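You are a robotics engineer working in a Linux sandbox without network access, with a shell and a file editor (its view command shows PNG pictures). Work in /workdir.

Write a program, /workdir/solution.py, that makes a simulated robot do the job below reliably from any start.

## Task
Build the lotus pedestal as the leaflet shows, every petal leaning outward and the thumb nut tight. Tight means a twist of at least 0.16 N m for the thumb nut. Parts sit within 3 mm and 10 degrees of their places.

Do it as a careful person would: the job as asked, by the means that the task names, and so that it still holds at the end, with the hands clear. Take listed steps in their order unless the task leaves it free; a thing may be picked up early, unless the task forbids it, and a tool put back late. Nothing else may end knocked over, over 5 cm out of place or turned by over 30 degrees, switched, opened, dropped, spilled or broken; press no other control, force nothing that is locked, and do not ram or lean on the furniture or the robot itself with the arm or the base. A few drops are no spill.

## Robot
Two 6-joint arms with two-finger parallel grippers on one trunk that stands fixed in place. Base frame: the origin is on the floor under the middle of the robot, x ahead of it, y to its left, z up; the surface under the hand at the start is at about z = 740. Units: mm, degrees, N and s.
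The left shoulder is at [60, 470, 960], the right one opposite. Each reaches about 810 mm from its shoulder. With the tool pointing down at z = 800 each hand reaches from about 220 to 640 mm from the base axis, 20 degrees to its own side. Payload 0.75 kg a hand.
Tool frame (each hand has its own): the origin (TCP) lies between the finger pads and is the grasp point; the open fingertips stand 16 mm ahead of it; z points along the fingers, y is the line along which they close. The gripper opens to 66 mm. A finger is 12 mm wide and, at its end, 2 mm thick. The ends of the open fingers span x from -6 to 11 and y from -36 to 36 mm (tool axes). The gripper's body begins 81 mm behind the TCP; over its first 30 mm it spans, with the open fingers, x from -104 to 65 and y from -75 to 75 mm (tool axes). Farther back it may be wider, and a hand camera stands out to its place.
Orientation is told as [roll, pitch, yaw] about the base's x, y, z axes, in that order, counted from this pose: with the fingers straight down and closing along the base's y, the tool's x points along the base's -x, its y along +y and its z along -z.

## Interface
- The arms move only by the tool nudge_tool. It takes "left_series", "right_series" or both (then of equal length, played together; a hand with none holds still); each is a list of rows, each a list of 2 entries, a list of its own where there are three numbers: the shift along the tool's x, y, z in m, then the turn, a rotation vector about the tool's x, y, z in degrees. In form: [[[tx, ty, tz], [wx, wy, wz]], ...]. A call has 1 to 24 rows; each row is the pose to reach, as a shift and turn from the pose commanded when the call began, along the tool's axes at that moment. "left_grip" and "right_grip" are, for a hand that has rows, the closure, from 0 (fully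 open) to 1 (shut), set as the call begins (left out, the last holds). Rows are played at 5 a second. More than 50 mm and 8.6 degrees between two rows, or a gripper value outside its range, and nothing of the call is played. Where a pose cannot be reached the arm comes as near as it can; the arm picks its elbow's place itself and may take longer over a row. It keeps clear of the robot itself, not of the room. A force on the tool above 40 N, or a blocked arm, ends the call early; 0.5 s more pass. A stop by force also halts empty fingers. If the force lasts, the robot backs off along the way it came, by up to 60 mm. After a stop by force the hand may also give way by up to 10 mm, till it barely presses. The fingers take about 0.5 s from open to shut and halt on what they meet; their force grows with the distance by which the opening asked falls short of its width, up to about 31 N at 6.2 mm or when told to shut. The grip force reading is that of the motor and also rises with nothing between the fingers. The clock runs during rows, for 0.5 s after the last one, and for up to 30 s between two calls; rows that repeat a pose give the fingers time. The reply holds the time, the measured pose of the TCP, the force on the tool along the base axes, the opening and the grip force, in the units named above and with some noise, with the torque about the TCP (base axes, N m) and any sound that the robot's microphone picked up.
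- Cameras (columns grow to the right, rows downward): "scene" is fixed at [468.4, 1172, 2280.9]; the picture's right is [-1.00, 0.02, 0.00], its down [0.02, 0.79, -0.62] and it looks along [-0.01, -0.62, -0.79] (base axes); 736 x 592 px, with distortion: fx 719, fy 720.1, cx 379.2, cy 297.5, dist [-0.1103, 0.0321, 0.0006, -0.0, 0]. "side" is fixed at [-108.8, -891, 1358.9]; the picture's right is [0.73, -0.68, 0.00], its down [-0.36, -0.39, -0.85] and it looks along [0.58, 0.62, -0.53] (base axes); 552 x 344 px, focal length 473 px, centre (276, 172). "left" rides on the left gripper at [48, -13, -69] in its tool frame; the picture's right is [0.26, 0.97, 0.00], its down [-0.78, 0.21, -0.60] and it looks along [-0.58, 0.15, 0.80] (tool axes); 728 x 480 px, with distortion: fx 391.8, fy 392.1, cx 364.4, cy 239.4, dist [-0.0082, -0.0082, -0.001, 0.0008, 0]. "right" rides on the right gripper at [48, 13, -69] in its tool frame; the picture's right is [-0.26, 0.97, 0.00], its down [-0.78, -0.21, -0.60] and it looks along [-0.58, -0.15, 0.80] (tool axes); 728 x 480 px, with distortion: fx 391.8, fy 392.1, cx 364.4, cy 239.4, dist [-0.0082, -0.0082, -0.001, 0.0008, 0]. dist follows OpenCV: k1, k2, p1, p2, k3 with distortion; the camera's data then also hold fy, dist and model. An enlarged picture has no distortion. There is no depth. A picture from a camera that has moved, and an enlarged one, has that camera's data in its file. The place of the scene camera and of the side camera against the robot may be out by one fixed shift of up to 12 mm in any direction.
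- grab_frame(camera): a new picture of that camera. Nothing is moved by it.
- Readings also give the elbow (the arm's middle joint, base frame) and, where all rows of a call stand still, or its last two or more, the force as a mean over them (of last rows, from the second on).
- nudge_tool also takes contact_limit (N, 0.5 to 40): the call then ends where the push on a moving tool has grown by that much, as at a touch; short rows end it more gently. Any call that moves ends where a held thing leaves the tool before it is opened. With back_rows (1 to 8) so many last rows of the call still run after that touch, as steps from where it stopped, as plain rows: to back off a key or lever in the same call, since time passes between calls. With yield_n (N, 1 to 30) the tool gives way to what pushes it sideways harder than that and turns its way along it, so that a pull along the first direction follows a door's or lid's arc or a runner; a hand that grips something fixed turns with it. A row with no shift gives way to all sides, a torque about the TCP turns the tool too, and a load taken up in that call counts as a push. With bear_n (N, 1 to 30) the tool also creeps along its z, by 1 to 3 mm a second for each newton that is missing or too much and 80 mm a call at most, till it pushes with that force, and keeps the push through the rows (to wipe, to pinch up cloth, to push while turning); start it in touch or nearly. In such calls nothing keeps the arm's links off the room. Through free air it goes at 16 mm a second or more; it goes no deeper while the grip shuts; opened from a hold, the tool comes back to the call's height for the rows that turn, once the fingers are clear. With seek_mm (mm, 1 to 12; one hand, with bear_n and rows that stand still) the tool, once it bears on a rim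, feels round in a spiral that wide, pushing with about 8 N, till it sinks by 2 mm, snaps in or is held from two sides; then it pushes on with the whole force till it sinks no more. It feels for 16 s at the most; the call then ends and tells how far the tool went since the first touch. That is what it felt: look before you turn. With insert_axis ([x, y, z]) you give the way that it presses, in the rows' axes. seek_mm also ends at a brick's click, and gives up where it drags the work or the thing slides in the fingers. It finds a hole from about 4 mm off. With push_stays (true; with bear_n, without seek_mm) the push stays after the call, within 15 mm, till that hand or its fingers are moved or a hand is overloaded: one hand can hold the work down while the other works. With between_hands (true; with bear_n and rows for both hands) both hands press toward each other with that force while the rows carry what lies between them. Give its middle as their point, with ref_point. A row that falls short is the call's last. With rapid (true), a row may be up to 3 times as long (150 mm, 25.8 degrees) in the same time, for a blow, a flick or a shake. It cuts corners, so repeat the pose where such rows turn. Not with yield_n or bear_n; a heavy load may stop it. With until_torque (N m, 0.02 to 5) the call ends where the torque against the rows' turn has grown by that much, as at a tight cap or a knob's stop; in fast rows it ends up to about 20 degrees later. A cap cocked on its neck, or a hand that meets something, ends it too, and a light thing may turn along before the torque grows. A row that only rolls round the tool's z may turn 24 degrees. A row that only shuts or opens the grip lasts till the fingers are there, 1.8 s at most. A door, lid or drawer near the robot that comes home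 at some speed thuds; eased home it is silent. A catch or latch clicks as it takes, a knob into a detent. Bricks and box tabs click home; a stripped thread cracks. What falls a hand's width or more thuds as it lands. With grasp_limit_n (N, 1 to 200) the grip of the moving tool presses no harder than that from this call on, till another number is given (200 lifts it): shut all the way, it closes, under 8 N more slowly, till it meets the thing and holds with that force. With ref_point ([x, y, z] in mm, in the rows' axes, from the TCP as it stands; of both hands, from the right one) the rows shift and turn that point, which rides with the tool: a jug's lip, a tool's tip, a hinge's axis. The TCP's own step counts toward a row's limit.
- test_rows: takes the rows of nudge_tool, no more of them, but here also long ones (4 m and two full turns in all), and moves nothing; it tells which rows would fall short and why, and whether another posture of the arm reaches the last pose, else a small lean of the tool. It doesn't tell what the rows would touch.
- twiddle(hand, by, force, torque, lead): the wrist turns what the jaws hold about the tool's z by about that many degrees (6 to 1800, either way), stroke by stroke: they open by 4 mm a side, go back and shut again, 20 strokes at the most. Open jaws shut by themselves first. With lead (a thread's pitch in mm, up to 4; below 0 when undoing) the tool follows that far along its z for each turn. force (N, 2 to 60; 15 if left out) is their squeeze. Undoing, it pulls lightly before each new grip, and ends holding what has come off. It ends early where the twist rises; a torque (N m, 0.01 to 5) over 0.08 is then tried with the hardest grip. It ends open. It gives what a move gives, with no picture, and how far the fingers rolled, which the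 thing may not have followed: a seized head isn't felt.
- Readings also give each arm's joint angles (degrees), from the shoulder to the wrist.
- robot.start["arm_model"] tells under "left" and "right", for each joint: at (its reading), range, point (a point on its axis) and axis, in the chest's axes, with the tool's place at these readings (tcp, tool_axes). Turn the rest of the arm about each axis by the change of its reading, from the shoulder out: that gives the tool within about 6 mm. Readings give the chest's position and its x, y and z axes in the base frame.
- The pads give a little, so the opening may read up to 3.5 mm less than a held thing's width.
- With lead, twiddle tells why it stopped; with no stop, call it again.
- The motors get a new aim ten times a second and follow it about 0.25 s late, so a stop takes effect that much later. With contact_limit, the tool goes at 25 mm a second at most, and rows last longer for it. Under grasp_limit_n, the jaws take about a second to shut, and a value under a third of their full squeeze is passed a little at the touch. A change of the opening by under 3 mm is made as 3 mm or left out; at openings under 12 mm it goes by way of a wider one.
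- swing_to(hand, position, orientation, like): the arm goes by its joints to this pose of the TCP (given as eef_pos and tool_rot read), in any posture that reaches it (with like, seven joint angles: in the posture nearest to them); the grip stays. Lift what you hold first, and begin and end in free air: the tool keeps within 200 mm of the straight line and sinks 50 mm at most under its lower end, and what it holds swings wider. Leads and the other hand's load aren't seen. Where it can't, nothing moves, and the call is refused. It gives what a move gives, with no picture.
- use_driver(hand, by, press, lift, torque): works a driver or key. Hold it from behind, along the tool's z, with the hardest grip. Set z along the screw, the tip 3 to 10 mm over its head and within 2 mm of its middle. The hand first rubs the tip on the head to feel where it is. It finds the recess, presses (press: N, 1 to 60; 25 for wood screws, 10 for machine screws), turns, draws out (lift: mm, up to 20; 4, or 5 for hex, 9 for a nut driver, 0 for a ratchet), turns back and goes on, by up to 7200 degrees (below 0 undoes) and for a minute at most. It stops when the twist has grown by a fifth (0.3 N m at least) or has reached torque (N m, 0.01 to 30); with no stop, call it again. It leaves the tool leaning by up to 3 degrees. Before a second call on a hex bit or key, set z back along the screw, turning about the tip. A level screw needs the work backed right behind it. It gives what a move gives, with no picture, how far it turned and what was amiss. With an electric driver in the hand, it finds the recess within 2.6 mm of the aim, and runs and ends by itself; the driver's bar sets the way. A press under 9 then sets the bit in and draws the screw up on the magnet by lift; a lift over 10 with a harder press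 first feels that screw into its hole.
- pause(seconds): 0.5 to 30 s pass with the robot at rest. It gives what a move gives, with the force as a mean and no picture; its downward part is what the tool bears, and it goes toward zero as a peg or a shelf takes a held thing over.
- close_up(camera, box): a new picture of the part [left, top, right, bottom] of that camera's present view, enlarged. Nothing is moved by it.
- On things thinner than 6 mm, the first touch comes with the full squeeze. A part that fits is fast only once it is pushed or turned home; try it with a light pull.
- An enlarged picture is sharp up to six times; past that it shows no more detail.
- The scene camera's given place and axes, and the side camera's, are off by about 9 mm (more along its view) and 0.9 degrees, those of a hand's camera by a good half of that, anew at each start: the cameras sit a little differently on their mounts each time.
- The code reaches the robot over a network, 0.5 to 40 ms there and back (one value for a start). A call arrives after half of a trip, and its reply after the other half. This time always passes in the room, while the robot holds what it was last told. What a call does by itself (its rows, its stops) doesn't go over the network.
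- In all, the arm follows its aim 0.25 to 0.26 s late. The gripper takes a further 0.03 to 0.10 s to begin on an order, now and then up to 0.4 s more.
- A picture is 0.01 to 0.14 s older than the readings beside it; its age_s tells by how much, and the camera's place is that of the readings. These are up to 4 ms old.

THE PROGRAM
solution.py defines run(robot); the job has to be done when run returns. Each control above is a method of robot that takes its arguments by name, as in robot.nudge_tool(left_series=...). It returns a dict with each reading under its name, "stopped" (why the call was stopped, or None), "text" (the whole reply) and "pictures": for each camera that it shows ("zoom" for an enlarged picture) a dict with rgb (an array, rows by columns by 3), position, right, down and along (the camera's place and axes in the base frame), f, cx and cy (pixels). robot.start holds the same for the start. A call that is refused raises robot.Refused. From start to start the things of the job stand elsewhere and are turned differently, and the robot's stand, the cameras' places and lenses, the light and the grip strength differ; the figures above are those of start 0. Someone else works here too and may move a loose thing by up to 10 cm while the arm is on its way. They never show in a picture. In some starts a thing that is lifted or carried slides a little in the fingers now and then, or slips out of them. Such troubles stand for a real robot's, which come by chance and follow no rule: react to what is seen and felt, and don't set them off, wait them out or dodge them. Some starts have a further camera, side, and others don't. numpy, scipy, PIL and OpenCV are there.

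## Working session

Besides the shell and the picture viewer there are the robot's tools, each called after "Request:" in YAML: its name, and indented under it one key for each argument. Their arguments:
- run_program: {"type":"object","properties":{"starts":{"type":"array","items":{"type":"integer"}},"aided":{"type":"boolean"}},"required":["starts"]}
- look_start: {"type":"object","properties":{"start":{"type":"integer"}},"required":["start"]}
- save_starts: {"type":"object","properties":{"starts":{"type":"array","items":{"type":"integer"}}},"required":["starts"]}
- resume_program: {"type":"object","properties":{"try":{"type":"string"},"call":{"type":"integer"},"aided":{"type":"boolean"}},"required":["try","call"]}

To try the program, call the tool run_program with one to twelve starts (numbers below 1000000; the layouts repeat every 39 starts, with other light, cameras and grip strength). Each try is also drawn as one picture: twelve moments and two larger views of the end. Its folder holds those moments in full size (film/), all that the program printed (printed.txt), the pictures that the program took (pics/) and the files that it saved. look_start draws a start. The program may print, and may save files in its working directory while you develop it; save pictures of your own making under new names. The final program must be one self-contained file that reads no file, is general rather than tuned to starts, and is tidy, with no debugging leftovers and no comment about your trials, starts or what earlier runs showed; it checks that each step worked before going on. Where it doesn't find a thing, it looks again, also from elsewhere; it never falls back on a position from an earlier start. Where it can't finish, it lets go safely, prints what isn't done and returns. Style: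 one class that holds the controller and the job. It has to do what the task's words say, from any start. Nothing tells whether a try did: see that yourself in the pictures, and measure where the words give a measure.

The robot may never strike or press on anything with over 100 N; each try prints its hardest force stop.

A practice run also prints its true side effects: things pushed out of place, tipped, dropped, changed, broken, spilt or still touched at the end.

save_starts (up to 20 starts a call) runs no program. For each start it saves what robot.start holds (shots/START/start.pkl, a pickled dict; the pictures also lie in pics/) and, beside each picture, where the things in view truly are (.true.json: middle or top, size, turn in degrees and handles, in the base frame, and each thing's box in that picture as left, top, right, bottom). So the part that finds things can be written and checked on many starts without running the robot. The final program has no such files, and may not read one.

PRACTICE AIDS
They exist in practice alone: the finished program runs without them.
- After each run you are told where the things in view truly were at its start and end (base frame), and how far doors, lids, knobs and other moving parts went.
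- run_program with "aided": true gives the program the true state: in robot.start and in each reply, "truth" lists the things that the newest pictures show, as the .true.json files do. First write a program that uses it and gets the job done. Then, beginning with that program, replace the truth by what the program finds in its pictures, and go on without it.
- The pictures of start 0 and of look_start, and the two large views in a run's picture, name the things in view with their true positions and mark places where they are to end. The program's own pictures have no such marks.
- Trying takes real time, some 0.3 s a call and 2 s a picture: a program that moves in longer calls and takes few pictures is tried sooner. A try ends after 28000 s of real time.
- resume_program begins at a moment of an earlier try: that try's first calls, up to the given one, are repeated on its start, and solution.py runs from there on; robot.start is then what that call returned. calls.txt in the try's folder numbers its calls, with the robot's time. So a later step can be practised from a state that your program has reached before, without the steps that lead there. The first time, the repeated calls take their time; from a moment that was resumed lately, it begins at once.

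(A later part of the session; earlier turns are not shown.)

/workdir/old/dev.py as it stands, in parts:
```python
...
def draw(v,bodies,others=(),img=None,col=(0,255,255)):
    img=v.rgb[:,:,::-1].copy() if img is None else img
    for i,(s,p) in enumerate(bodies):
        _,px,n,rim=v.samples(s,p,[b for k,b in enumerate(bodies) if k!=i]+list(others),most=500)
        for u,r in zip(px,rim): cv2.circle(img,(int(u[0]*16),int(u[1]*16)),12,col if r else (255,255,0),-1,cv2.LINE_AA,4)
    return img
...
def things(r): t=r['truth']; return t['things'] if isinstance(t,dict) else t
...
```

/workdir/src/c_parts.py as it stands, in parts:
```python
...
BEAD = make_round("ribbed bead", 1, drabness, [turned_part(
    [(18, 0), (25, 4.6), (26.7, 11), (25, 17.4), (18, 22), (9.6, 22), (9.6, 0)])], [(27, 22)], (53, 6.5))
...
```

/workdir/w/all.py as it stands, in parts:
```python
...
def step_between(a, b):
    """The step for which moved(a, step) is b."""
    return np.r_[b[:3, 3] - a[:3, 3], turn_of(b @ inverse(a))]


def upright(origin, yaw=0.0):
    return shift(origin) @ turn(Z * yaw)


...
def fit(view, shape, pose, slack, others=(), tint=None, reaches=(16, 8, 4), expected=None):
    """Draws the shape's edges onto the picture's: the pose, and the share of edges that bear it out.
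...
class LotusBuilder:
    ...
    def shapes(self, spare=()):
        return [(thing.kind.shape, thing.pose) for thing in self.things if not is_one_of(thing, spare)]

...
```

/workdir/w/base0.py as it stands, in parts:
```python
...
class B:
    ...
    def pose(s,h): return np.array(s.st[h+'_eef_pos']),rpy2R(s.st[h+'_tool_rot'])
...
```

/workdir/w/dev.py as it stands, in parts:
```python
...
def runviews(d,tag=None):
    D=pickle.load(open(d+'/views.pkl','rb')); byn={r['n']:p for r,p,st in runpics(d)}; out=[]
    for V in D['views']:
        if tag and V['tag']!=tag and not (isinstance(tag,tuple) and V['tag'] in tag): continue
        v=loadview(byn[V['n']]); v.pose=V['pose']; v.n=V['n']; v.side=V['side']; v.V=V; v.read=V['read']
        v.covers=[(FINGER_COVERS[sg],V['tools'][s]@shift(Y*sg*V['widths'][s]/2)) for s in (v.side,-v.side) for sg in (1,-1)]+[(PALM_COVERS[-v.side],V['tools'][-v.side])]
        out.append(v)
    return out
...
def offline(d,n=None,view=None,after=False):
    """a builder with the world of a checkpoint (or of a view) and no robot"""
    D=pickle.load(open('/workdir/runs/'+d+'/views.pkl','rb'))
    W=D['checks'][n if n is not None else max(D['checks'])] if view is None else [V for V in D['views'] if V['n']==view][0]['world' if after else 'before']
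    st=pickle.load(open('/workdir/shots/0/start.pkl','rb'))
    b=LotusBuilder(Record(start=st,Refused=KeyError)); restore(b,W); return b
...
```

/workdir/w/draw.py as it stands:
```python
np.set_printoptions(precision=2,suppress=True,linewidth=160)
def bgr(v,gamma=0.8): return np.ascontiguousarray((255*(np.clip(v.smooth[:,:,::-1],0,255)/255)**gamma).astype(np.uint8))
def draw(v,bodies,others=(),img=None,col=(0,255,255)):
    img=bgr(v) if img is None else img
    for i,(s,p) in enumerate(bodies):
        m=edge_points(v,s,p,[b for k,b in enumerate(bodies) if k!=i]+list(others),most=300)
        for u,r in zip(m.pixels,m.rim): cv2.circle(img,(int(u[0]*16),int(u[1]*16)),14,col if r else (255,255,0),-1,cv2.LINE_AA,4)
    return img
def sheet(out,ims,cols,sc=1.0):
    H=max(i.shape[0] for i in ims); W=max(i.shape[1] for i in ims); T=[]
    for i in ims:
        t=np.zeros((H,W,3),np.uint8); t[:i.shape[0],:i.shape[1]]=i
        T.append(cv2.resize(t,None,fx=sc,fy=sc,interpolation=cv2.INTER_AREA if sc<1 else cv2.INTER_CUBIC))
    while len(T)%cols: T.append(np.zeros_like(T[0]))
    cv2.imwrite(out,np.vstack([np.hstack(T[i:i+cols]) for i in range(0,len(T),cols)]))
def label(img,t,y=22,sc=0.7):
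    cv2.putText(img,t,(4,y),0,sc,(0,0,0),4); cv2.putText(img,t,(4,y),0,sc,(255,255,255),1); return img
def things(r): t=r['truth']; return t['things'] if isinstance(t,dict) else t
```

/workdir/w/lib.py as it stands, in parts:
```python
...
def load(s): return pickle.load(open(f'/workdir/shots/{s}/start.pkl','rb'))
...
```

View /tmp/m.png

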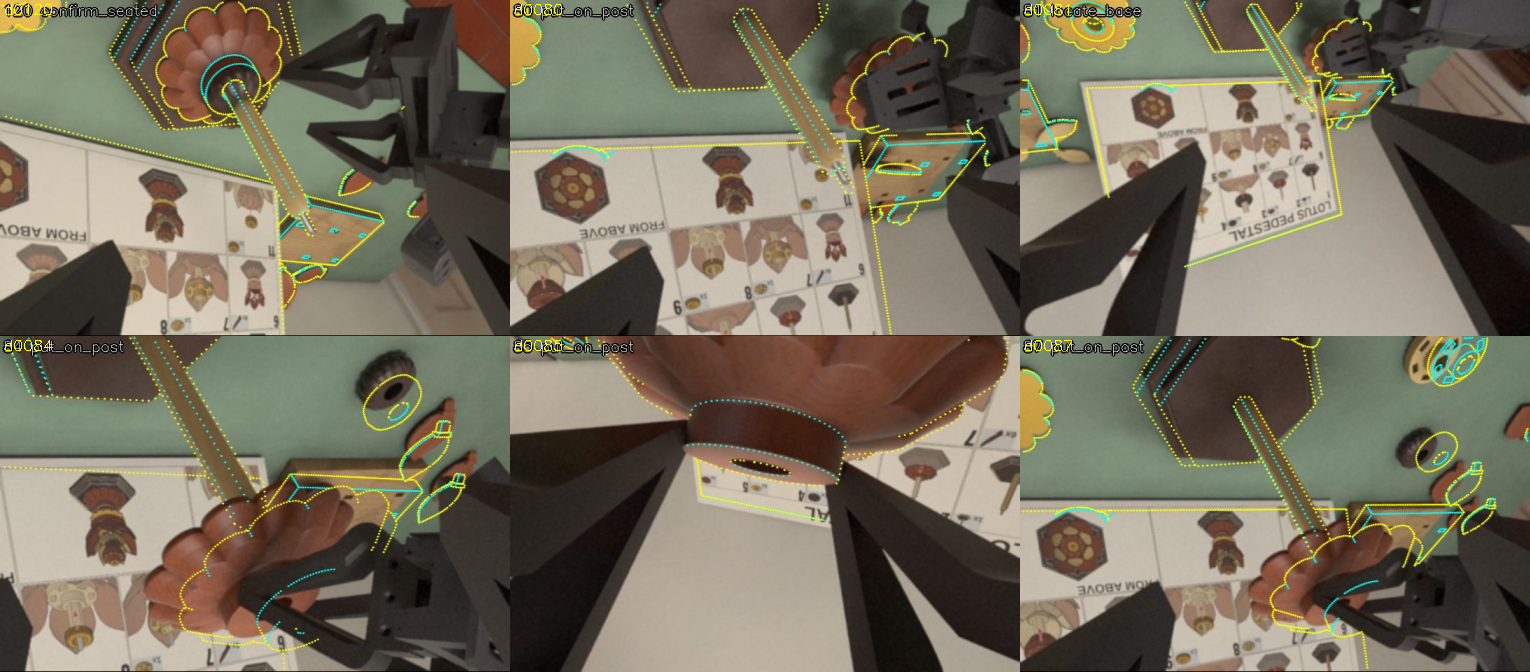

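```bash
cd /workdir; cat > /tmp/a.py <<'EOF'
exec(open('/workdir/w/dev.py').read())
D=pickle.load(open('runs/016_start2/views.pkl','rb'))
for V in D['views'][:36]:
    t=[t for t in things(V) if 'base' in t['name']]
    W=V['world']; b=[p for n,p,s in W['things'] if n=='base']
    if V['tag']!='survey': print(V['n'],V['side'],V['tag'],t and (t[0]['centre'],t[0].get('yaw')), b and b[0][:2,3])
print(D['cal'][1][0],D['cal'][-1][0],step_between(np.eye(4),D['cal'][-1][1]))
D=pickle.load(open('runs/013_start2/views.pkl','rb'))
print(D['cal'][1][0],D['cal'][-1][0],step_between(np.eye(4),D['cal'][-1][1]))
for d,n in (('016_start0',120),):
    b=offline(d,view=n); v=[v for v in runviews('runs/'+d) if v.n==n][0]; v.pose=v.V['true_pose']
    P=b.base.pose@upright(Z*56)
    for tint in (drabness,None): 
        f=fit(v,BEAD.shape,P,[1,1,5,1,1,3],b.shapes(),tint,(9,6,4)); print(f.support,f.share,step_between(P,f.pose))
    cv2.imwrite('/tmp/m.png',cv2.resize(draw(v,[(BEAD.shape,f.pose)],b.shapes(),bgr(v,.6))[:220,220:460],None,fx=3,fy=3))
EOF
python3 /tmp/a.py
```

```text
7 1 calibrate ([400.0, -90.0, 844.0], -60.0) [405.42 -85.87]
9 1 calibrate ([400.0, -90.0, 844.0], -60.0) [403.72 -86.24]
11 1 calibrate ([400.0, -90.0, 844.0], -60.0) [403.98 -85.87]
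13 1 calibrate ([400.0, -90.0, 844.0], -60.0) [404.39 -85.94]
16 1 calibrate ([400.0, -90.0, 844.0], -60.0) [404.54 -85.83]
18 1 calibrate ([400.0, -90.0, 844.0], -60.0) [404.59 -85.74]
20 1 calibrate ([400.0, -90.0, 844.0], -60.0) [404.14 -85.8 ]
24 -1 calibrate ([400.0, -90.0, 844.0], -60.0) [398.14 -89.48]
26 -1 calibrate ([400.0, -90.0, 844.0], -60.0) [395.89 -90.85]
28 -1 calibrate ([400.0, -90.0, 844.0], -60.0) [395.66 -91.01]
31 -1 calibrate ([361.0, -70.0, 844.0], -62.0) [394.73 -91.51]
33 -1 calibrate ([361.0, -70.0, 844.0], -62.0) [380.61 -99.34]
35 -1 calibrate ([361.0, -70.0, 844.0], -62.0) [387.41 -95.89]
70 1 inspect ([361.0, -70.0, 844.0], -62.0) [387.41 -95.89]
72 1 take ([361.0, -70.0, 844.0], -62.0) [387.41 -95.89]
78 1 take ([361.0, -70.0, 844.0], -62.0) [387.41 -95.89]
80 -1 put_on_post ([361.0, -70.0, 844.0], -62.0) [347.31 -95.66]
81 -1 locate_base ([361.0, -70.0, 844.0], -62.0) [347.31 -95.66]
84 -1 put_on_post ([361.0, -70.0, 844.0], -62.0) [347.31 -95.66]
85 1 put_on_post ([361.0, -70.0, 844.0], -62.0) [347.31 -95.66]
87 -1 put_on_post ([361.0, -70.0, 844.0], -62.0) [349.83 -94.79]
88 -1 locate_base ([361.0, -70.0, 844.0], -62.0) [349.83 -94.79]
[ 1.64  0.1  -0.2  -1.08  0.05 -0.63] [-2.05 -2.92  2.5   1.01  2.5   0.96] [  0.54 -10.43   1.05  -0.23  -0.54  -0.4 ]
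[ 0.73  0.12 -0.22 -1.12  0.03 -0.55] [-0.46  0.02 -0.04  0.66  1.69  1.41] [-2.35 -0.53 -8.85  0.06 -0.35 -0.18]
0.4966962830359453 0.64375 [ 0.24 -1.29  0.01  0.23  0.55  0.51]
0.8259838403753981 0.6521739130434783 [-0.04 -1.71  0.46  0.22  0.26  1.13]
```

View /tmp/m.png

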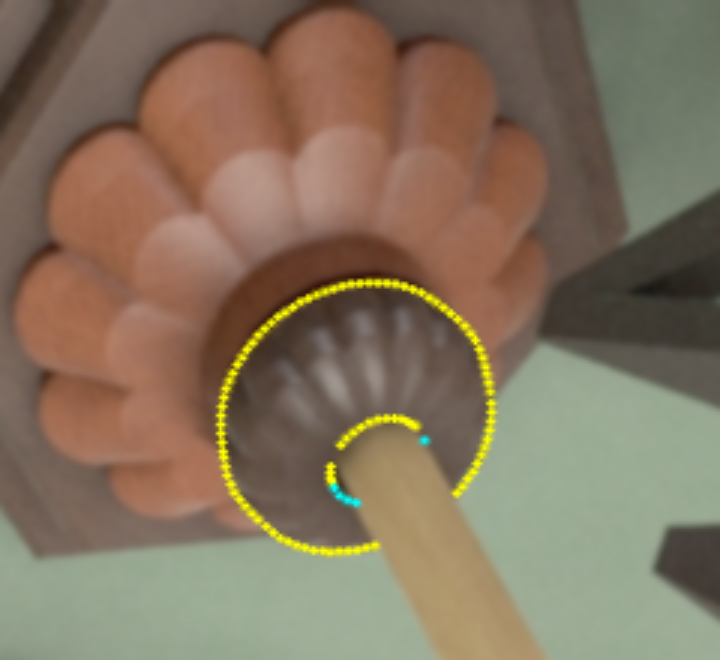

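```bash
cd /workdir; cat > /tmp/a.py <<'EOF'
exec(open('/workdir/w/dev.py').read())
for d in ('016_start2','013_start2'):
  L=pickle.load(open('runs/'+d+'/log.pkl','rb'))
  for e in L[24:34]:
    if 'right_eef_pos' in e: print(e['n'],e['time_s'],e['kw'],e['right_eef_pos'],e['right_tool_rot'],e['right_ft_force'],e['read'][-1] if 'read' in e else '')
EOF
python3 /tmp/a.py; sed -n 27,33p runs/016_start2/calls.txt | cut -c1-200
```

```text
25 50.2 {'right_series': 14} [395.5, -180.6, 1056.1] [26.4, 22.5, -17.6] [-5.5, -2.2, -2.0] [26.19 11.38 82.6  34.2  83.3  45.81]
27 52.8 {'right_series': 9} [356.9, -244.1, 1017.4] [29.1, -11.5, 33.7] [4.7, 2.6, 1.3] [ 21.31  -0.95 104.93  32.2   74.34 -23.89]
29 57.9 {'right_series': 22} [231.0, -174.9, 952.3] [-9.0, 61.8, 168.2] [0.3, 0.5, 2.2] 
30 59.1 {'right_series': 3} [201.1, -143.2, 962.1] [1.9, 69.1, -166.2] [0.5, 0.1, 2.2] [ 98.24   5.45 131.69 -77.89  72.6  -46.1 ]
32 62.7 {'right_series': 14} [269.2, -113.3, 1047.7] [-24.3, 11.8, 99.0] [-1.3, -5.0, -3.2] [ 72.22   7.97  86.4  -26.98  85.02 -27.1 ]
34 66.2 {'right_series': 13} [324.0, -104.7, 1095.9] [0.8, 32.8, -163.9] [-0.8, 1.5, -1.5] [  64.8     2.67   86.02  -26.18   70.83 -126.89]
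25 50.6 {'right_series': 14} [395.6, -180.8, 1055.1] [26.5, 22.6, -17.7] [-4.4, -1.7, -1.9] [26.1  11.32 82.94 34.38 83.01 45.7 ]
27 53.5 {'right_series': 10} [357.0, -244.7, 1016.8] [29.2, -11.5, 33.6] [5.3, 1.7, 0.8] [ 21.19  -0.99 105.13  32.29  74.21 -23.99]
29 58.7 {'right_series': 22} [231.0, -175.8, 951.0] [-8.6, 61.8, 168.5] [-0.2, 0.4, 1.0] 
30 59.8 {'right_series': 3} [201.5, -144.0, 960.7] [2.4, 69.2, -165.7] [1.2, 0.4, 2.8] [ 98.2    5.57 131.95 -78.07  72.53 -45.9 ]
32 63.4 {'right_series': 14} [280.4, -125.8, 1043.8] [-23.6, 12.6, 97.5] [-1.7, -4.5, -2.1] [ 70.01   7.58  87.58 -26.69  84.99 -27.78]
34 66.8 {'right_series': 13} [343.4, -122.5, 1085.7] [0.9, 31.7, -165.7] [1.9, 2.0, 0.0] [  60.9     2.27   88.07  -24.88   69.2  -128.49]
27 52.8 s nudge_tool
28 52.8 s grab_frame
29 57.9 s nudge_tool
30 59.1 s nudge_tool
31 59.1 s grab_frame
32 62.7 s nudge_tool
33 62.7 s grab_frame
```

```bash
cd /workdir && ls && wc -l src/*.py && cat w/build.sh
```

```text
__pycache__
old
pics
runs
shots
solution.py
src
start0
w
   129 src/a_geom.py
   139 src/b_mesh.py
   212 src/c_parts.py
   304 src/d_vision.py
    64 src/e_arm.py
   348 src/f_control.py
    78 src/g_calib.py
   155 src/h_find.py
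   187 src/i_handle.py
   220 src/j_stack.py
   180 src/k_petal.py
    62 src/m_job.py
  2078 total
#!/bin/bash
# build.sh experiment.py
cd /workdir; cat src/[a-z]_*.py w/tail.py $1 > solution.py; python3 -m py_compile solution.py
```

```bash
cd /workdir && cat src/a_geom.py src/b_mesh.py src/c_parts.py
```

```text
"""Builds the lotus pedestal with two arms and their hand cameras."""
from types import SimpleNamespace as Record

import cv2
import numpy as np

cv2.setNumThreads(1)

X, Y, Z = np.eye(3)
TABLE = 740.0


def need(condition, trouble):
    """Breaks off the present step unless the condition holds."""
    if not condition:
        raise RuntimeError(trouble)
    return condition


# ---------------------------------------------------------------- geometry
# Poses are 4 x 4 matrices. Lengths are in mm and angles in degrees.

def norm(v):
    return float(np.linalg.norm(v))


def unit(v):
    return np.asarray(v, float) / norm(v)


def cross(a, b):
    return np.array([a[1] * b[2] - a[2] * b[1], a[2] * b[0] - a[0] * b[2], a[0] * b[1] - a[1] * b[0]])


def wrap(angle, period=360.0):
    return (angle + period / 2) % period - period / 2


def bearing(v):
    return float(np.degrees(np.arctan2(v[1], v[0])))


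def heading(angle, rise=0.0):
    angle, rise = np.radians([angle, rise])
    return np.array([np.cos(angle) * np.cos(rise), np.sin(angle) * np.cos(rise), np.sin(rise)])


def angle_between(a, b):
    return float(np.degrees(np.arccos(np.clip(unit(a) @ unit(b), -1, 1))))


def shift(v):
    pose = np.eye(4)
    pose[:3, 3] = v
    return pose


def turn(rotation_vector):
    pose = np.eye(4)
    pose[:3, :3] = cv2.Rodrigues(np.radians(np.asarray(rotation_vector, float)))[0]
    return pose


def turn_of(pose):
    """The rotation vector of a pose."""
    r = pose[:3, :3]
    axis = np.array([r[2, 1] - r[1, 2], r[0, 2] - r[2, 0], r[1, 0] - r[0, 1]]) / 2
    sine, cosine = norm(axis), (np.trace(r) - 1) / 2
    if cosine < -0.99:
        return np.degrees(cv2.Rodrigues(r)[0].ravel())
    return np.degrees(axis * (np.arctan2(sine, cosine) / sine if sine > 1e-9 else 1.0))


def inverse(pose):
    back = np.eye(4)
    back[:3, :3] = pose[:3, :3].T
    back[:3, 3] = -pose[:3, :3].T @ pose[:3, 3]
    return back


def carry(pose, points):
    """Points of the pose's own frame, told in the outer frame."""
    return np.asarray(points, float) @ pose[:3, :3].T + pose[:3, 3]


def frame(origin, z_axis, x_hint):
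    pose = shift(origin)
    pose[:3, 2] = unit(z_axis)
    pose[:3, 1] = unit(cross(z_axis, x_hint))
    pose[:3, 0] = cross(pose[:3, 1], pose[:3, 2])
    return pose


def moved(pose, step):
    """The pose shifted by step[:3] and turned about its own origin by step[3:]."""
    new = turn(step[3:]) @ pose
    new[:3, 3] = pose[:3, 3] + step[:3]
    return new


def step_between(a, b):
    """The step for which moved(a, step) is b."""
    return np.r_[b[:3, 3] - a[:3, 3], turn_of(b @ inverse(a))]


def upright(origin, yaw=0.0):
    return shift(origin) @ turn(Z * yaw)


def between(a, b, part):
    return moved(a, step_between(a, b) * part)


def subdivided(route, step):
    """The route, with as many points between its own that none lies more than step from the next."""
    parts = [np.linspace(a, b, 2 + int(np.abs((b - a) / step).max()))[1:] for a, b in zip(route, route[1:])]
    return np.vstack([route[:1], *parts])


def least_squares(misfit, guess, rounds=4):
    """The values near guess for which the vector misfit(values) is shortest."""
    values = np.array(guess, float)
    for _ in range(rounds):
        here = misfit(values)
        rates = np.array([misfit(values + step) - here for step in np.eye(len(values)) * 1e-3]).T / 1e-3
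        values -= np.linalg.lstsq(rates, here, rcond=None)[0]
    return values


# ---------------------------------------------------------------- meshes

def loft(rings, closed=False):
    """Vertices and triangles of a skin over counter-clockwise rings, from the bottom up.

    A closed skin returns to its first ring, which leaves a bore; else both ends get a lid.
    """
    rings = np.asarray(rings, float)
    count, n = rings.shape[:2]
    k = np.arange(n)
    faces = []
    for i in range(count if closed else count - 1):
        a, b = i * n + k, i * n + (k + 1) % n
        c, d = (i + 1) % count * n + (k + 1) % n, (i + 1) % count * n + k
        faces += [np.c_[a, b, c], np.c_[a, c, d]]
    points = rings.reshape(-1, 3)
    if not closed:
        points = np.vstack([points, rings[0].mean(0), rings[-1].mean(0)])
        top = (count - 1) * n
        faces += [np.c_[(k + 1) % n, k, np.full(n, count * n)],
                  np.c_[top + k, top + (k + 1) % n, np.full(n, count * n + 1)]]
    return points, np.vstack(faces)


def circle(radius, z, n=36, scallop=0.0):
    """A ring of n points; scallop is the relative depth of twelve notches."""
    angle = np.arange(n) * 2 * np.pi / n
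    aside = wrap(np.degrees(angle), 30) / 15
    radius = radius * (1 - scallop * (0.7 * aside ** 2 + 0.3 * aside ** 4))
    return np.c_[radius * np.cos(angle), radius * np.sin(angle), np.full(n, z)]


def hexagon(across_flats, z, n=6):
    """A hexagon with a flat toward x, as a ring of n points."""
    angle = np.arange(n) * 360.0 / n + (30.0 if n == 6 else 0.0)
    radius = across_flats / 2 / np.cos(np.radians(wrap(angle, 60)))
    return np.c_[radius * np.cos(np.radians(angle)), radius * np.sin(np.radians(angle)), np.full(n, z)]


def rectangle(x, y, z):
    """A ring with the ranges x and y; a single number is a width about zero."""
    x, y = (sorted(span) if np.ndim(span) else (-span / 2, span / 2) for span in (x, y))
    return np.array([[x[0], y[0], z], [x[1], y[0], z], [x[1], y[1], z], [x[0], y[1], z]], float)


def block(x, y, z):
    return loft([rectangle(x, y, level) for level in z])


def turned_part(profile, n=36):
    """A round part with a bore, from its (radius, z) or (radius, z, scallop) corners."""
    return loft([circle(radius, z, n, *rest) for radius, z, *rest in profile], closed=True)


def mouth(corners):
    """A flat four-sided mark: the mouth of a slot."""
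    return corners, np.array([[0, 1, 2], [0, 2, 3]])


def face_normals(points, faces):
    a, b, c = points[faces.T]
    normals = np.cross(b - a, c - a)
    return normals / np.maximum(np.linalg.norm(normals, axis=1), 1e-9)[:, None]


def make_shape(*pieces, crease=55.0):
    """A mesh with its edges; those that bend by more than crease show as lines."""
    offsets = np.cumsum([0] + [len(points) for points, _ in pieces])
    points = np.vstack([points for points, _ in pieces])
    faces = np.vstack([faces + k for (_, faces), k in zip(pieces, offsets)])
    normals = face_normals(points, faces)
    sides = {pair: index for index, (i, j, k) in enumerate(faces.tolist()) for pair in ((i, j), (j, k), (k, i))}
    rows = np.array([(i, j, face, sides.get((j, i), face)) for (i, j), face in sides.items()
                     if i < j or (j, i) not in sides])
    bend = (normals[rows[:, 2]] * normals[rows[:, 3]]).sum(1)
    return Record(points=points, faces=faces, normals=normals, levels=(normals * points[faces[:, 0]]).sum(1),
                  edges=rows[:, :2], beside=rows[:, 2:],
                  sharp=(bend < np.cos(np.radians(crease))) | (rows[:, 2] == rows[:, 3]))


def joined(bodies):
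    """One shape made of several (shape, pose) bodies."""
    parts = []
    for shape, pose in bodies:
        points, faces = (sum(len(part[k]) for part in parts) for k in (0, 1))
        normals = shape.normals @ pose[:3, :3].T
        parts.append((carry(pose, shape.points), shape.faces + points, normals, shape.levels + normals @ pose[:3, 3],
                      shape.edges + points, shape.beside + faces, shape.sharp))
    fields = "points", "faces", "normals", "levels", "edges", "beside", "sharp"
    return Record(**dict(zip(fields, map(np.concatenate, zip(*parts)))))


def shown_edges(shape, eye):
    """The edges that face the eye, and which are rims; a rim runs with the body on its left."""
    front = (shape.normals @ eye > shape.levels)[shape.beside]
    rim = front[:, 0] != front[:, 1]
    shown = rim | (shape.sharp & front[:, 0])
    return np.where(front[:, :1], shape.edges, shape.edges[:, ::-1])[shown], rim[shown]


def make_solid(*pieces, spacing=7.0):
    """Convex pieces for clearance checks: their planes, and points along their edges."""
    planes, dots = [], []
    for points, faces in pieces:
        normals = []
        for normal in face_normals(points, faces):
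            if norm(normal) > 0.5 and all(normal @ other < 0.985 for other in normals):
                normals.append(normal)
        planes.append(np.c_[normals, -(points @ np.transpose(normals)).max(0)])
        mesh = make_shape((points, faces), crease=10)
        for a, b in points[mesh.edges[mesh.sharp]]:
            dots.append(np.linspace(a, b, int(np.ceil(norm(b - a) / spacing)) + 1))
    dots = np.vstack(dots)
    dots = dots[np.unique(np.round(dots / (0.4 * spacing)), axis=0, return_index=True)[1]]
    middle = (dots.max(0) + dots.min(0)) / 2
    return Record(planes=np.vstack(planes), firsts=np.cumsum([0] + [len(p) for p in planes[:-1]]), dots=dots,
                  middle=middle, radius=np.linalg.norm(dots - middle, axis=1).max())


def distances(solid, pose, points):
    """About how far each point lies outside the solid."""
    local = carry(inverse(pose), points)
    heights = solid.planes[:, :3] @ local.T + solid.planes[:, 3:]
    return np.maximum.reduceat(heights, solid.firsts).min(0)


def gap_between(first, second, enough=40.0):
    """The gap between two (solid, pose) bodies, up to enough."""
    gap = enough
    middles = [carry(pose, solid.middle) for solid, pose in (first, second)]
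    if norm(middles[0] - middles[1]) < first[0].radius + second[0].radius + enough:
        for (solid, pose), (other, other_pose), middle in zip((first, second), (second, first), middles):
            dots = carry(other_pose, other.dots)
            dots = dots[((dots - middle) ** 2).sum(1) < (solid.radius + enough) ** 2]
            if len(dots):
                gap = min(gap, distances(solid, pose, dots).min())
    return float(gap)


# ---------------------------------------------------------------- the parts

def redness(colours):
    return np.clip((colours[..., 0] / (colours[..., 1] + 4) - 1.15) / 0.25, 0, 1)


def warmth(colours):
    """Pale wood and brass: warmer than the green table, yet not red."""
    red, green, blue = np.moveaxis(colours + 4, -1, 0)
    return (np.clip((red / green - 0.93) / 0.08, 0, 1) * np.clip((1.9 - red / green) / 0.3, 0, 1)
            * np.clip((red / blue - 0.95) / 0.15, 0, 1))


def not_green(colours):
    return np.clip(((colours[..., 0] + 4) / (colours[..., 1] + 4) - 0.9) / 0.1, 0, 1)


def drabness(colours):
    return not_green(colours) * np.clip((1.75 - (colours[..., 0] + 4) / (colours[..., 2] + 4)) / 0.25, 0, 1)


def greenness(colours):
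    return (1 - not_green(colours)) * np.clip(((colours[..., 1] + 4) / (colours[..., 2] + 4) - 1.0) / 0.04, 0, 1)


def prism(radius, low, high):
    return loft([circle(radius, low, 12), circle(radius, high, 12)])


def make_base():
    post = loft([hexagon(16, 26), hexagon(16, 183), hexagon(8, 191.5)])
    foot = loft([hexagon(149, 0), hexagon(149, 10.5), hexagon(124.4, 10.5), hexagon(124.4, 26)])
    stud = loft([circle(3, 191.5, 12), circle(3, 208, 12), circle(2, 209, 12)])
    return Record(name="base", shape=make_shape(foot, post, stud), tint=not_green, count=1, period=60,
                  solid=make_solid(loft([hexagon(149, 0), hexagon(149, 10.5), hexagon(124.4, 26)]), post,
                                   prism(3, 191, 209)))


def make_round(name, side, tint, mesh, hull, grip, period=0):
    """hull lists (radius, top) steps from the bottom up; grip is its width and the fingertips' height."""
    lows = [0] + [top for _, top in hull]
    return Record(name=name, side=side, tint=tint, shape=make_shape(*mesh, crease=62), count=1, period=period,
                  solid=make_solid(*[prism(radius, low, top) for (radius, top), low in zip(hull, lows)]),
                  radius=max(radius for radius, _ in hull), height=lows[-1], grip=grip)


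def make_ring(name, side, tint, radius, hub, height, slot_radius, slot_width, slot_yaw):
    """A petal ring; its x is toward a flat of its bore, and a slot's x points outward."""
    slots = [turn(Z * (slot_yaw + 60 * k)) @ shift([slot_radius, 0, 14]) for k in range(6)]
    body = loft([circle(radius - 6, 0), circle(radius, 5), circle(radius, 14), circle(hub, 14),
                 circle(hub, height), hexagon(16.6, height, 36), hexagon(16.6, 0, 36)], closed=True)
    mouths = [mouth(carry(slot, rectangle(6.5, slot_width, 0.02))) for slot in slots]
    ring = make_round(name, side, tint, [body, *mouths], [(radius, 14), (hub, height)], (2 * hub, 17), 60)
    ring.slots = slots
    return ring


def make_petal(name, side, tint, ring, lean, length, tenon, offset, half_widths, keel):
    """Its origin is under its shoulder, z is along its tenon and it leans toward x.

    In the blade's frame z runs to the tip, x out of the back, and the origin is where it is widest.
    """
    stations = np.array([-0.02, 0.1, 0.2, 0.31, 0.42, 0.54, 0.66, 0.78, 0.89, 1.0]) * length
    depths = 1.2 + keel * np.array([0.12, 0.62, 0.82, 0.95, 1.0, 0.96, 0.82, 0.6, 0.32, 0.0])
    blade = shift(Z * 4.3) @ turn(Y * lean) @ shift([offset, 0, stations[4]])
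    rings = []
    for z, width, depth in zip(stations - stations[4], half_widths, depths):
        hollow, flank = 0.35 * (depth - 1.2) - 1.2, depth - 0.2 * (depth - 1.2)
        rings.append(carry(blade, [[-1.2, width, z], [hollow, 0, z], [-1.2, -width, z], [1.2, -width, z],
                                   [flank, -width / 2, z], [depth, 0, z], [flank, width / 2, z], [1.2, width, z]]))
    shoulder = block(8.2, tenon + 5, (0, 4.3))
    peg = loft([rectangle(3.4, tenon - 2.4, -10.5), rectangle(5.8, tenon, -8.1), rectangle(5.8, tenon, 0)])
    return Record(name=name, side=side, tint=tint, count=6, ring=ring, lean=lean, blade=blade,
                  outline=(stations - stations[4], half_widths), keel=1.2 + keel, thickness=2.4 + 0.65 * keel,
                  shape=make_shape(loft(rings), shoulder, peg),
                  solid=make_solid(loft(rings), shoulder, peg, spacing=5))


def make_rack(name, width, pitch, slot_width):
    """A plank with slots, in which petals stand leaning toward the robot."""
    slots = [upright([x, y, 17.5], 180) for x in (-22.2, 47.8) for y in (-pitch, 0, pitch)]
    plank = block(124, width, (0, 17.5))
    mouths = [mouth(carry(slot, rectangle(6.5, slot_width, 0.02))) for slot in slots]
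    return Record(name=name, tint=warmth, count=1, slots=slots, height=17.5, shape=make_shape(plank, *mouths),
                  solid=make_solid(plank, spacing=12))


BASE = make_base()
SKIRT = make_round("petal skirt", 1, redness, [turned_part(
    [(55.8, 0, 0.11), (55.8, 4, 0.11), (42, 15, 0.11), (28, 19, 0.11), (24, 19), (24, 30), (9.6, 30), (9.6, 0)], 72)],
    [(56, 9), (48, 19), (24, 30)], (48, 21), 30)
BEAD = make_round("ribbed bead", 1, drabness, [turned_part(
    [(18, 0), (25, 4.6), (26.7, 11), (25, 17.4), (18, 22), (9.6, 22), (9.6, 0)])], [(27, 22)], (53, 6.5))
PLATE = make_round("flower plate", -1, warmth, [turned_part(
    [(35, 0, 0.14), (45, 4, 0.14), (45, 6, 0.14), (20, 6), (20, 17), (9.6, 17), (9.6, 0)], 72)],
    [(45, 6), (20, 17)], (40, 8.5), 30)
WIDE_RING = make_ring("wide petal ring", -1, redness, 46, 17, 28, 36, 13.6, 0)
NARROW_RING = make_ring("narrow petal ring", 1, warmth, 30, 14, 26, 23, 11.6, 30)
COLLAR = make_round("stamen collar", -1, warmth, [turned_part(
    [(16.8, 0), (16.8, 10.5), (13, 12), (9.6, 12), (9.6, 0)])], [(17, 12)], (33.6, 3))
POD = make_round("seed pod", -1, redness, [turned_part(
    [(16.5, 0), (22.5, 8.5), (27.5, 21), (29, 29), (29, 32), (9.6, 32), (9.6, 0)])], [(23, 9), (29, 32)], (58, 23))
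NUT = make_round("thumb nut", -1, warmth, [turned_part(
    [(13.2, 0), (13.2, 11), (2.8, 11), (2.8, 0)])], [(13.2, 11)], (26.4, 2.5))
LARGE_PETAL = make_petal("large petal", 1, redness, WIDE_RING, 32.5, 65.2, 13.0, 3.05,
                         [9.2, 18.1, 23.1, 26.1, 27.3, 26.7, 23.4, 16.8, 8.5, 0.6], 6.2)
SMALL_PETAL = make_petal("small petal", -1, warmth, NARROW_RING, 29.5, 53.0, 10.9, 3.2,
                         [6.8, 12.0, 15.1, 17.0, 17.9, 17.4, 15.3, 11.1, 5.6, 0.5], 4.2)
LOOSE = [SKIRT, BEAD, PLATE, WIDE_RING, NARROW_RING, COLLAR, POD, NUT, LARGE_PETAL, SMALL_PETAL]
STACK = [SKIRT, BEAD, PLATE, WIDE_RING, NARROW_RING, COLLAR, POD, NUT]
LEVELS = dict(zip([kind.name for kind in STACK], np.cumsum([26] + [kind.height for kind in STACK])))
POST_TOP, TENON = 209.0, 10.5
PETALS = [LARGE_PETAL, SMALL_PETAL]
RACKS = [make_rack("large rack", 194, 81, 13.6), make_rack("small rack", 156, 62, 11.6)]
LEAFLET_STAND = loft([rectangle((0, 191), 423, 0), rectangle((148, 150), 423, 255)])
LEAFLET = Record(name="leaflet", tint=not_green, count=1, shape=make_shape(LEAFLET_STAND),
                 solid=make_solid(LEAFLET_STAND, spacing=14))
WALL_SOLID = make_solid(block((0, 300), 2400, (-200, 900)), spacing=600)
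PLATFORM_SOLID = make_solid(block((-300, 163), 1220, (700, 850)), spacing=40)


def make_finger(sign, margin=0.0):
    """The finger on the side of sign * y, with its tip's inner face at y = 0."""
    sections = [(-78, -17, 19, 7.5, 26.5), (-50, -26, 31, 6.8, 25.5), (-35, -20.5, 22, 5.3, 22), (16, -1.5, 9.3, 0, 1.8)]
    return loft([rectangle((x0 - margin, x1 + margin), (sign * (y0 - margin), sign * (y1 + margin)),
                           z + margin * (z > 0)) for z, x0, x1, y0, y1 in sections])


def placed(pose, mesh):
    return carry(pose, mesh[0]), mesh[1]


def camera_mount(side):
    return frame([48, -13 * side, -68.5], [-0.577, 0.154 * side, 0.802], [0.258 * side, 0.966, 0])


def make_palm(side):
    """The rail, the wrist, the bracket, and the cameras on both sides."""
    return [block((-18, 22), 150, (-99, -77)), block((-26, 24), 52, (-215, -99)), block((-64, -26), 30, (-130, -105)),
            placed(shift([-82.3, 0, -106]) @ turn(Y * 25), block(42, 42, (-23, 0))),
            placed(camera_mount(side), block(18, 18, (-24, -4)))]


FINGER_COVERS = {sign: make_shape(make_finger(sign, 1.2)) for sign in (1, -1)}
FINGER_SOLIDS = {sign: make_solid(make_finger(sign), spacing=5) for sign in (1, -1)}
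PALM_COVERS = {side: make_shape(*make_palm(side)) for side in (1, -1)}
PALM_SOLIDS = {side: make_solid(*make_palm(side), spacing=12) for side in (1, -1)}
FOREARM_SOLID = make_solid(block(64, 70, (-30, 330)), spacing=25)


# ---------------------------------------------------------------- grasps
# A grasp's hold is the part's pose in the tool's frame.

TIP = np.array([3.9, 0.0, 16.0])
STAND_OFF = 48.0
PATIENCE = 24


def hub_hold(width_and_height, azimuth, tilt, flip=0):
    """An upright round part held from that azimuth, the tool leaning toward it by tilt."""
    tool = frame([0, 0, 0], -heading(azimuth, 90 - tilt), heading(azimuth, -tilt)) @ turn(Z * flip)
    sine = np.sin(np.radians(tilt))
    tip = Z * (width_and_height[1] + 5.4 * sine) - heading(azimuth) * 4.5 * sine
    return inverse(shift(tip - tool[:3, :3] @ TIP) @ tool)


def rim_width(kind, skew):
    """How wide a petal is for fingertips that close across it at that skew."""
    along = np.linspace(kind.outline[0][0], kind.outline[0][-1], 60)
    rim = np.c_[along - 1, np.interp(along, *kind.outline)]
    across, aside = rim @ heading(90 - skew)[:2], rim @ heading(-skew)[:2]
    across_too, aside_too = rim * [1, -1] @ heading(90 - skew)[:2], rim * [1, -1] @ heading(-skew)[:2]
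    return across[np.abs(aside) < 7].max() - across_too[np.abs(aside_too) < 7].min()


def rim_hold(kind, skew, tilt, flip, depth):
    """A petal held by its two rims from its inner side, the fingertips that deep beyond them."""
    tool = turn(X * skew) @ frame([0, 0, 0], X, -Z) @ turn(Y * tilt) @ turn(Z * flip)
    corner = TIP + X * 5.4 * np.clip(tool[0, 0] / 0.35, -1, 1)
    lowest = tool[0, :3] @ (TIP - corner) + 5.4 * abs(tool[0, 0])
    return inverse(kind.blade @ shift(np.array([depth - lowest, 0, 1]) - tool[:3, :3] @ corner) @ tool)


def face_hold(kind, swing, flip):
    """A petal held by its two faces from its tip's side, the tool swung aside in the blade's plane."""
    tool = turn(X * swing) @ frame([0, 0, 0], -Z, Y) @ turn(Z * flip)
    pinch = np.array([kind.keel - kind.thickness / 2, 0, -3])
    return inverse(kind.blade @ shift(pinch - tool[:3, :3] @ TIP) @ tool)


def hub_grasps(kind, tilt, flip):
    """The nut is held on the tool's own axis, about which it will be turned."""
    centring = shift(-X * TIP[0] * (kind is NUT and tilt == 0))
    return [Record(hold=centring @ hub_hold(kind.grip, azimuth, tilt, flip), width=kind.grip[0], spare=7,
                   style=(tilt, flip), cost=0.0, by_faces=False) for azimuth in range(0, 360, 10)]


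def rim_grasps(kind):
    widths = {skew: rim_width(kind, skew) for skew in (0, 15, -15, 30, -30, 45, -45, 57, -57)}
    slimness = kind.outline[0][-1] / widths[0]
    return [Record(hold=rim_hold(kind, skew, tilt, flip, depth), width=width, spare=spare, style=(skew, tilt, flip),
                   cost=2.2 * (slimness * skew / 40) ** 2 + (tilt / 50) ** 2 + 0.4 * extra + 0.5 * (spare < 5),
                   by_faces=False)
            for skew, width in widths.items() for tilt in (0, 15, -15, 28, -28, 40, -40, 50, -50) for flip in (0, 180)
            for extra, depth in enumerate((kind.keel - 0.8, 3.8)) for spare in (6, 3.5)]


def face_grasps(kind):
    return [Record(hold=face_hold(kind, swing, flip), width=kind.thickness, spare=9, style=(swing, flip),
                   cost=(swing / 30) ** 2, by_faces=True)
            for swing in (0, 12, -12, 24, -24) for flip in (0, 180)]
```

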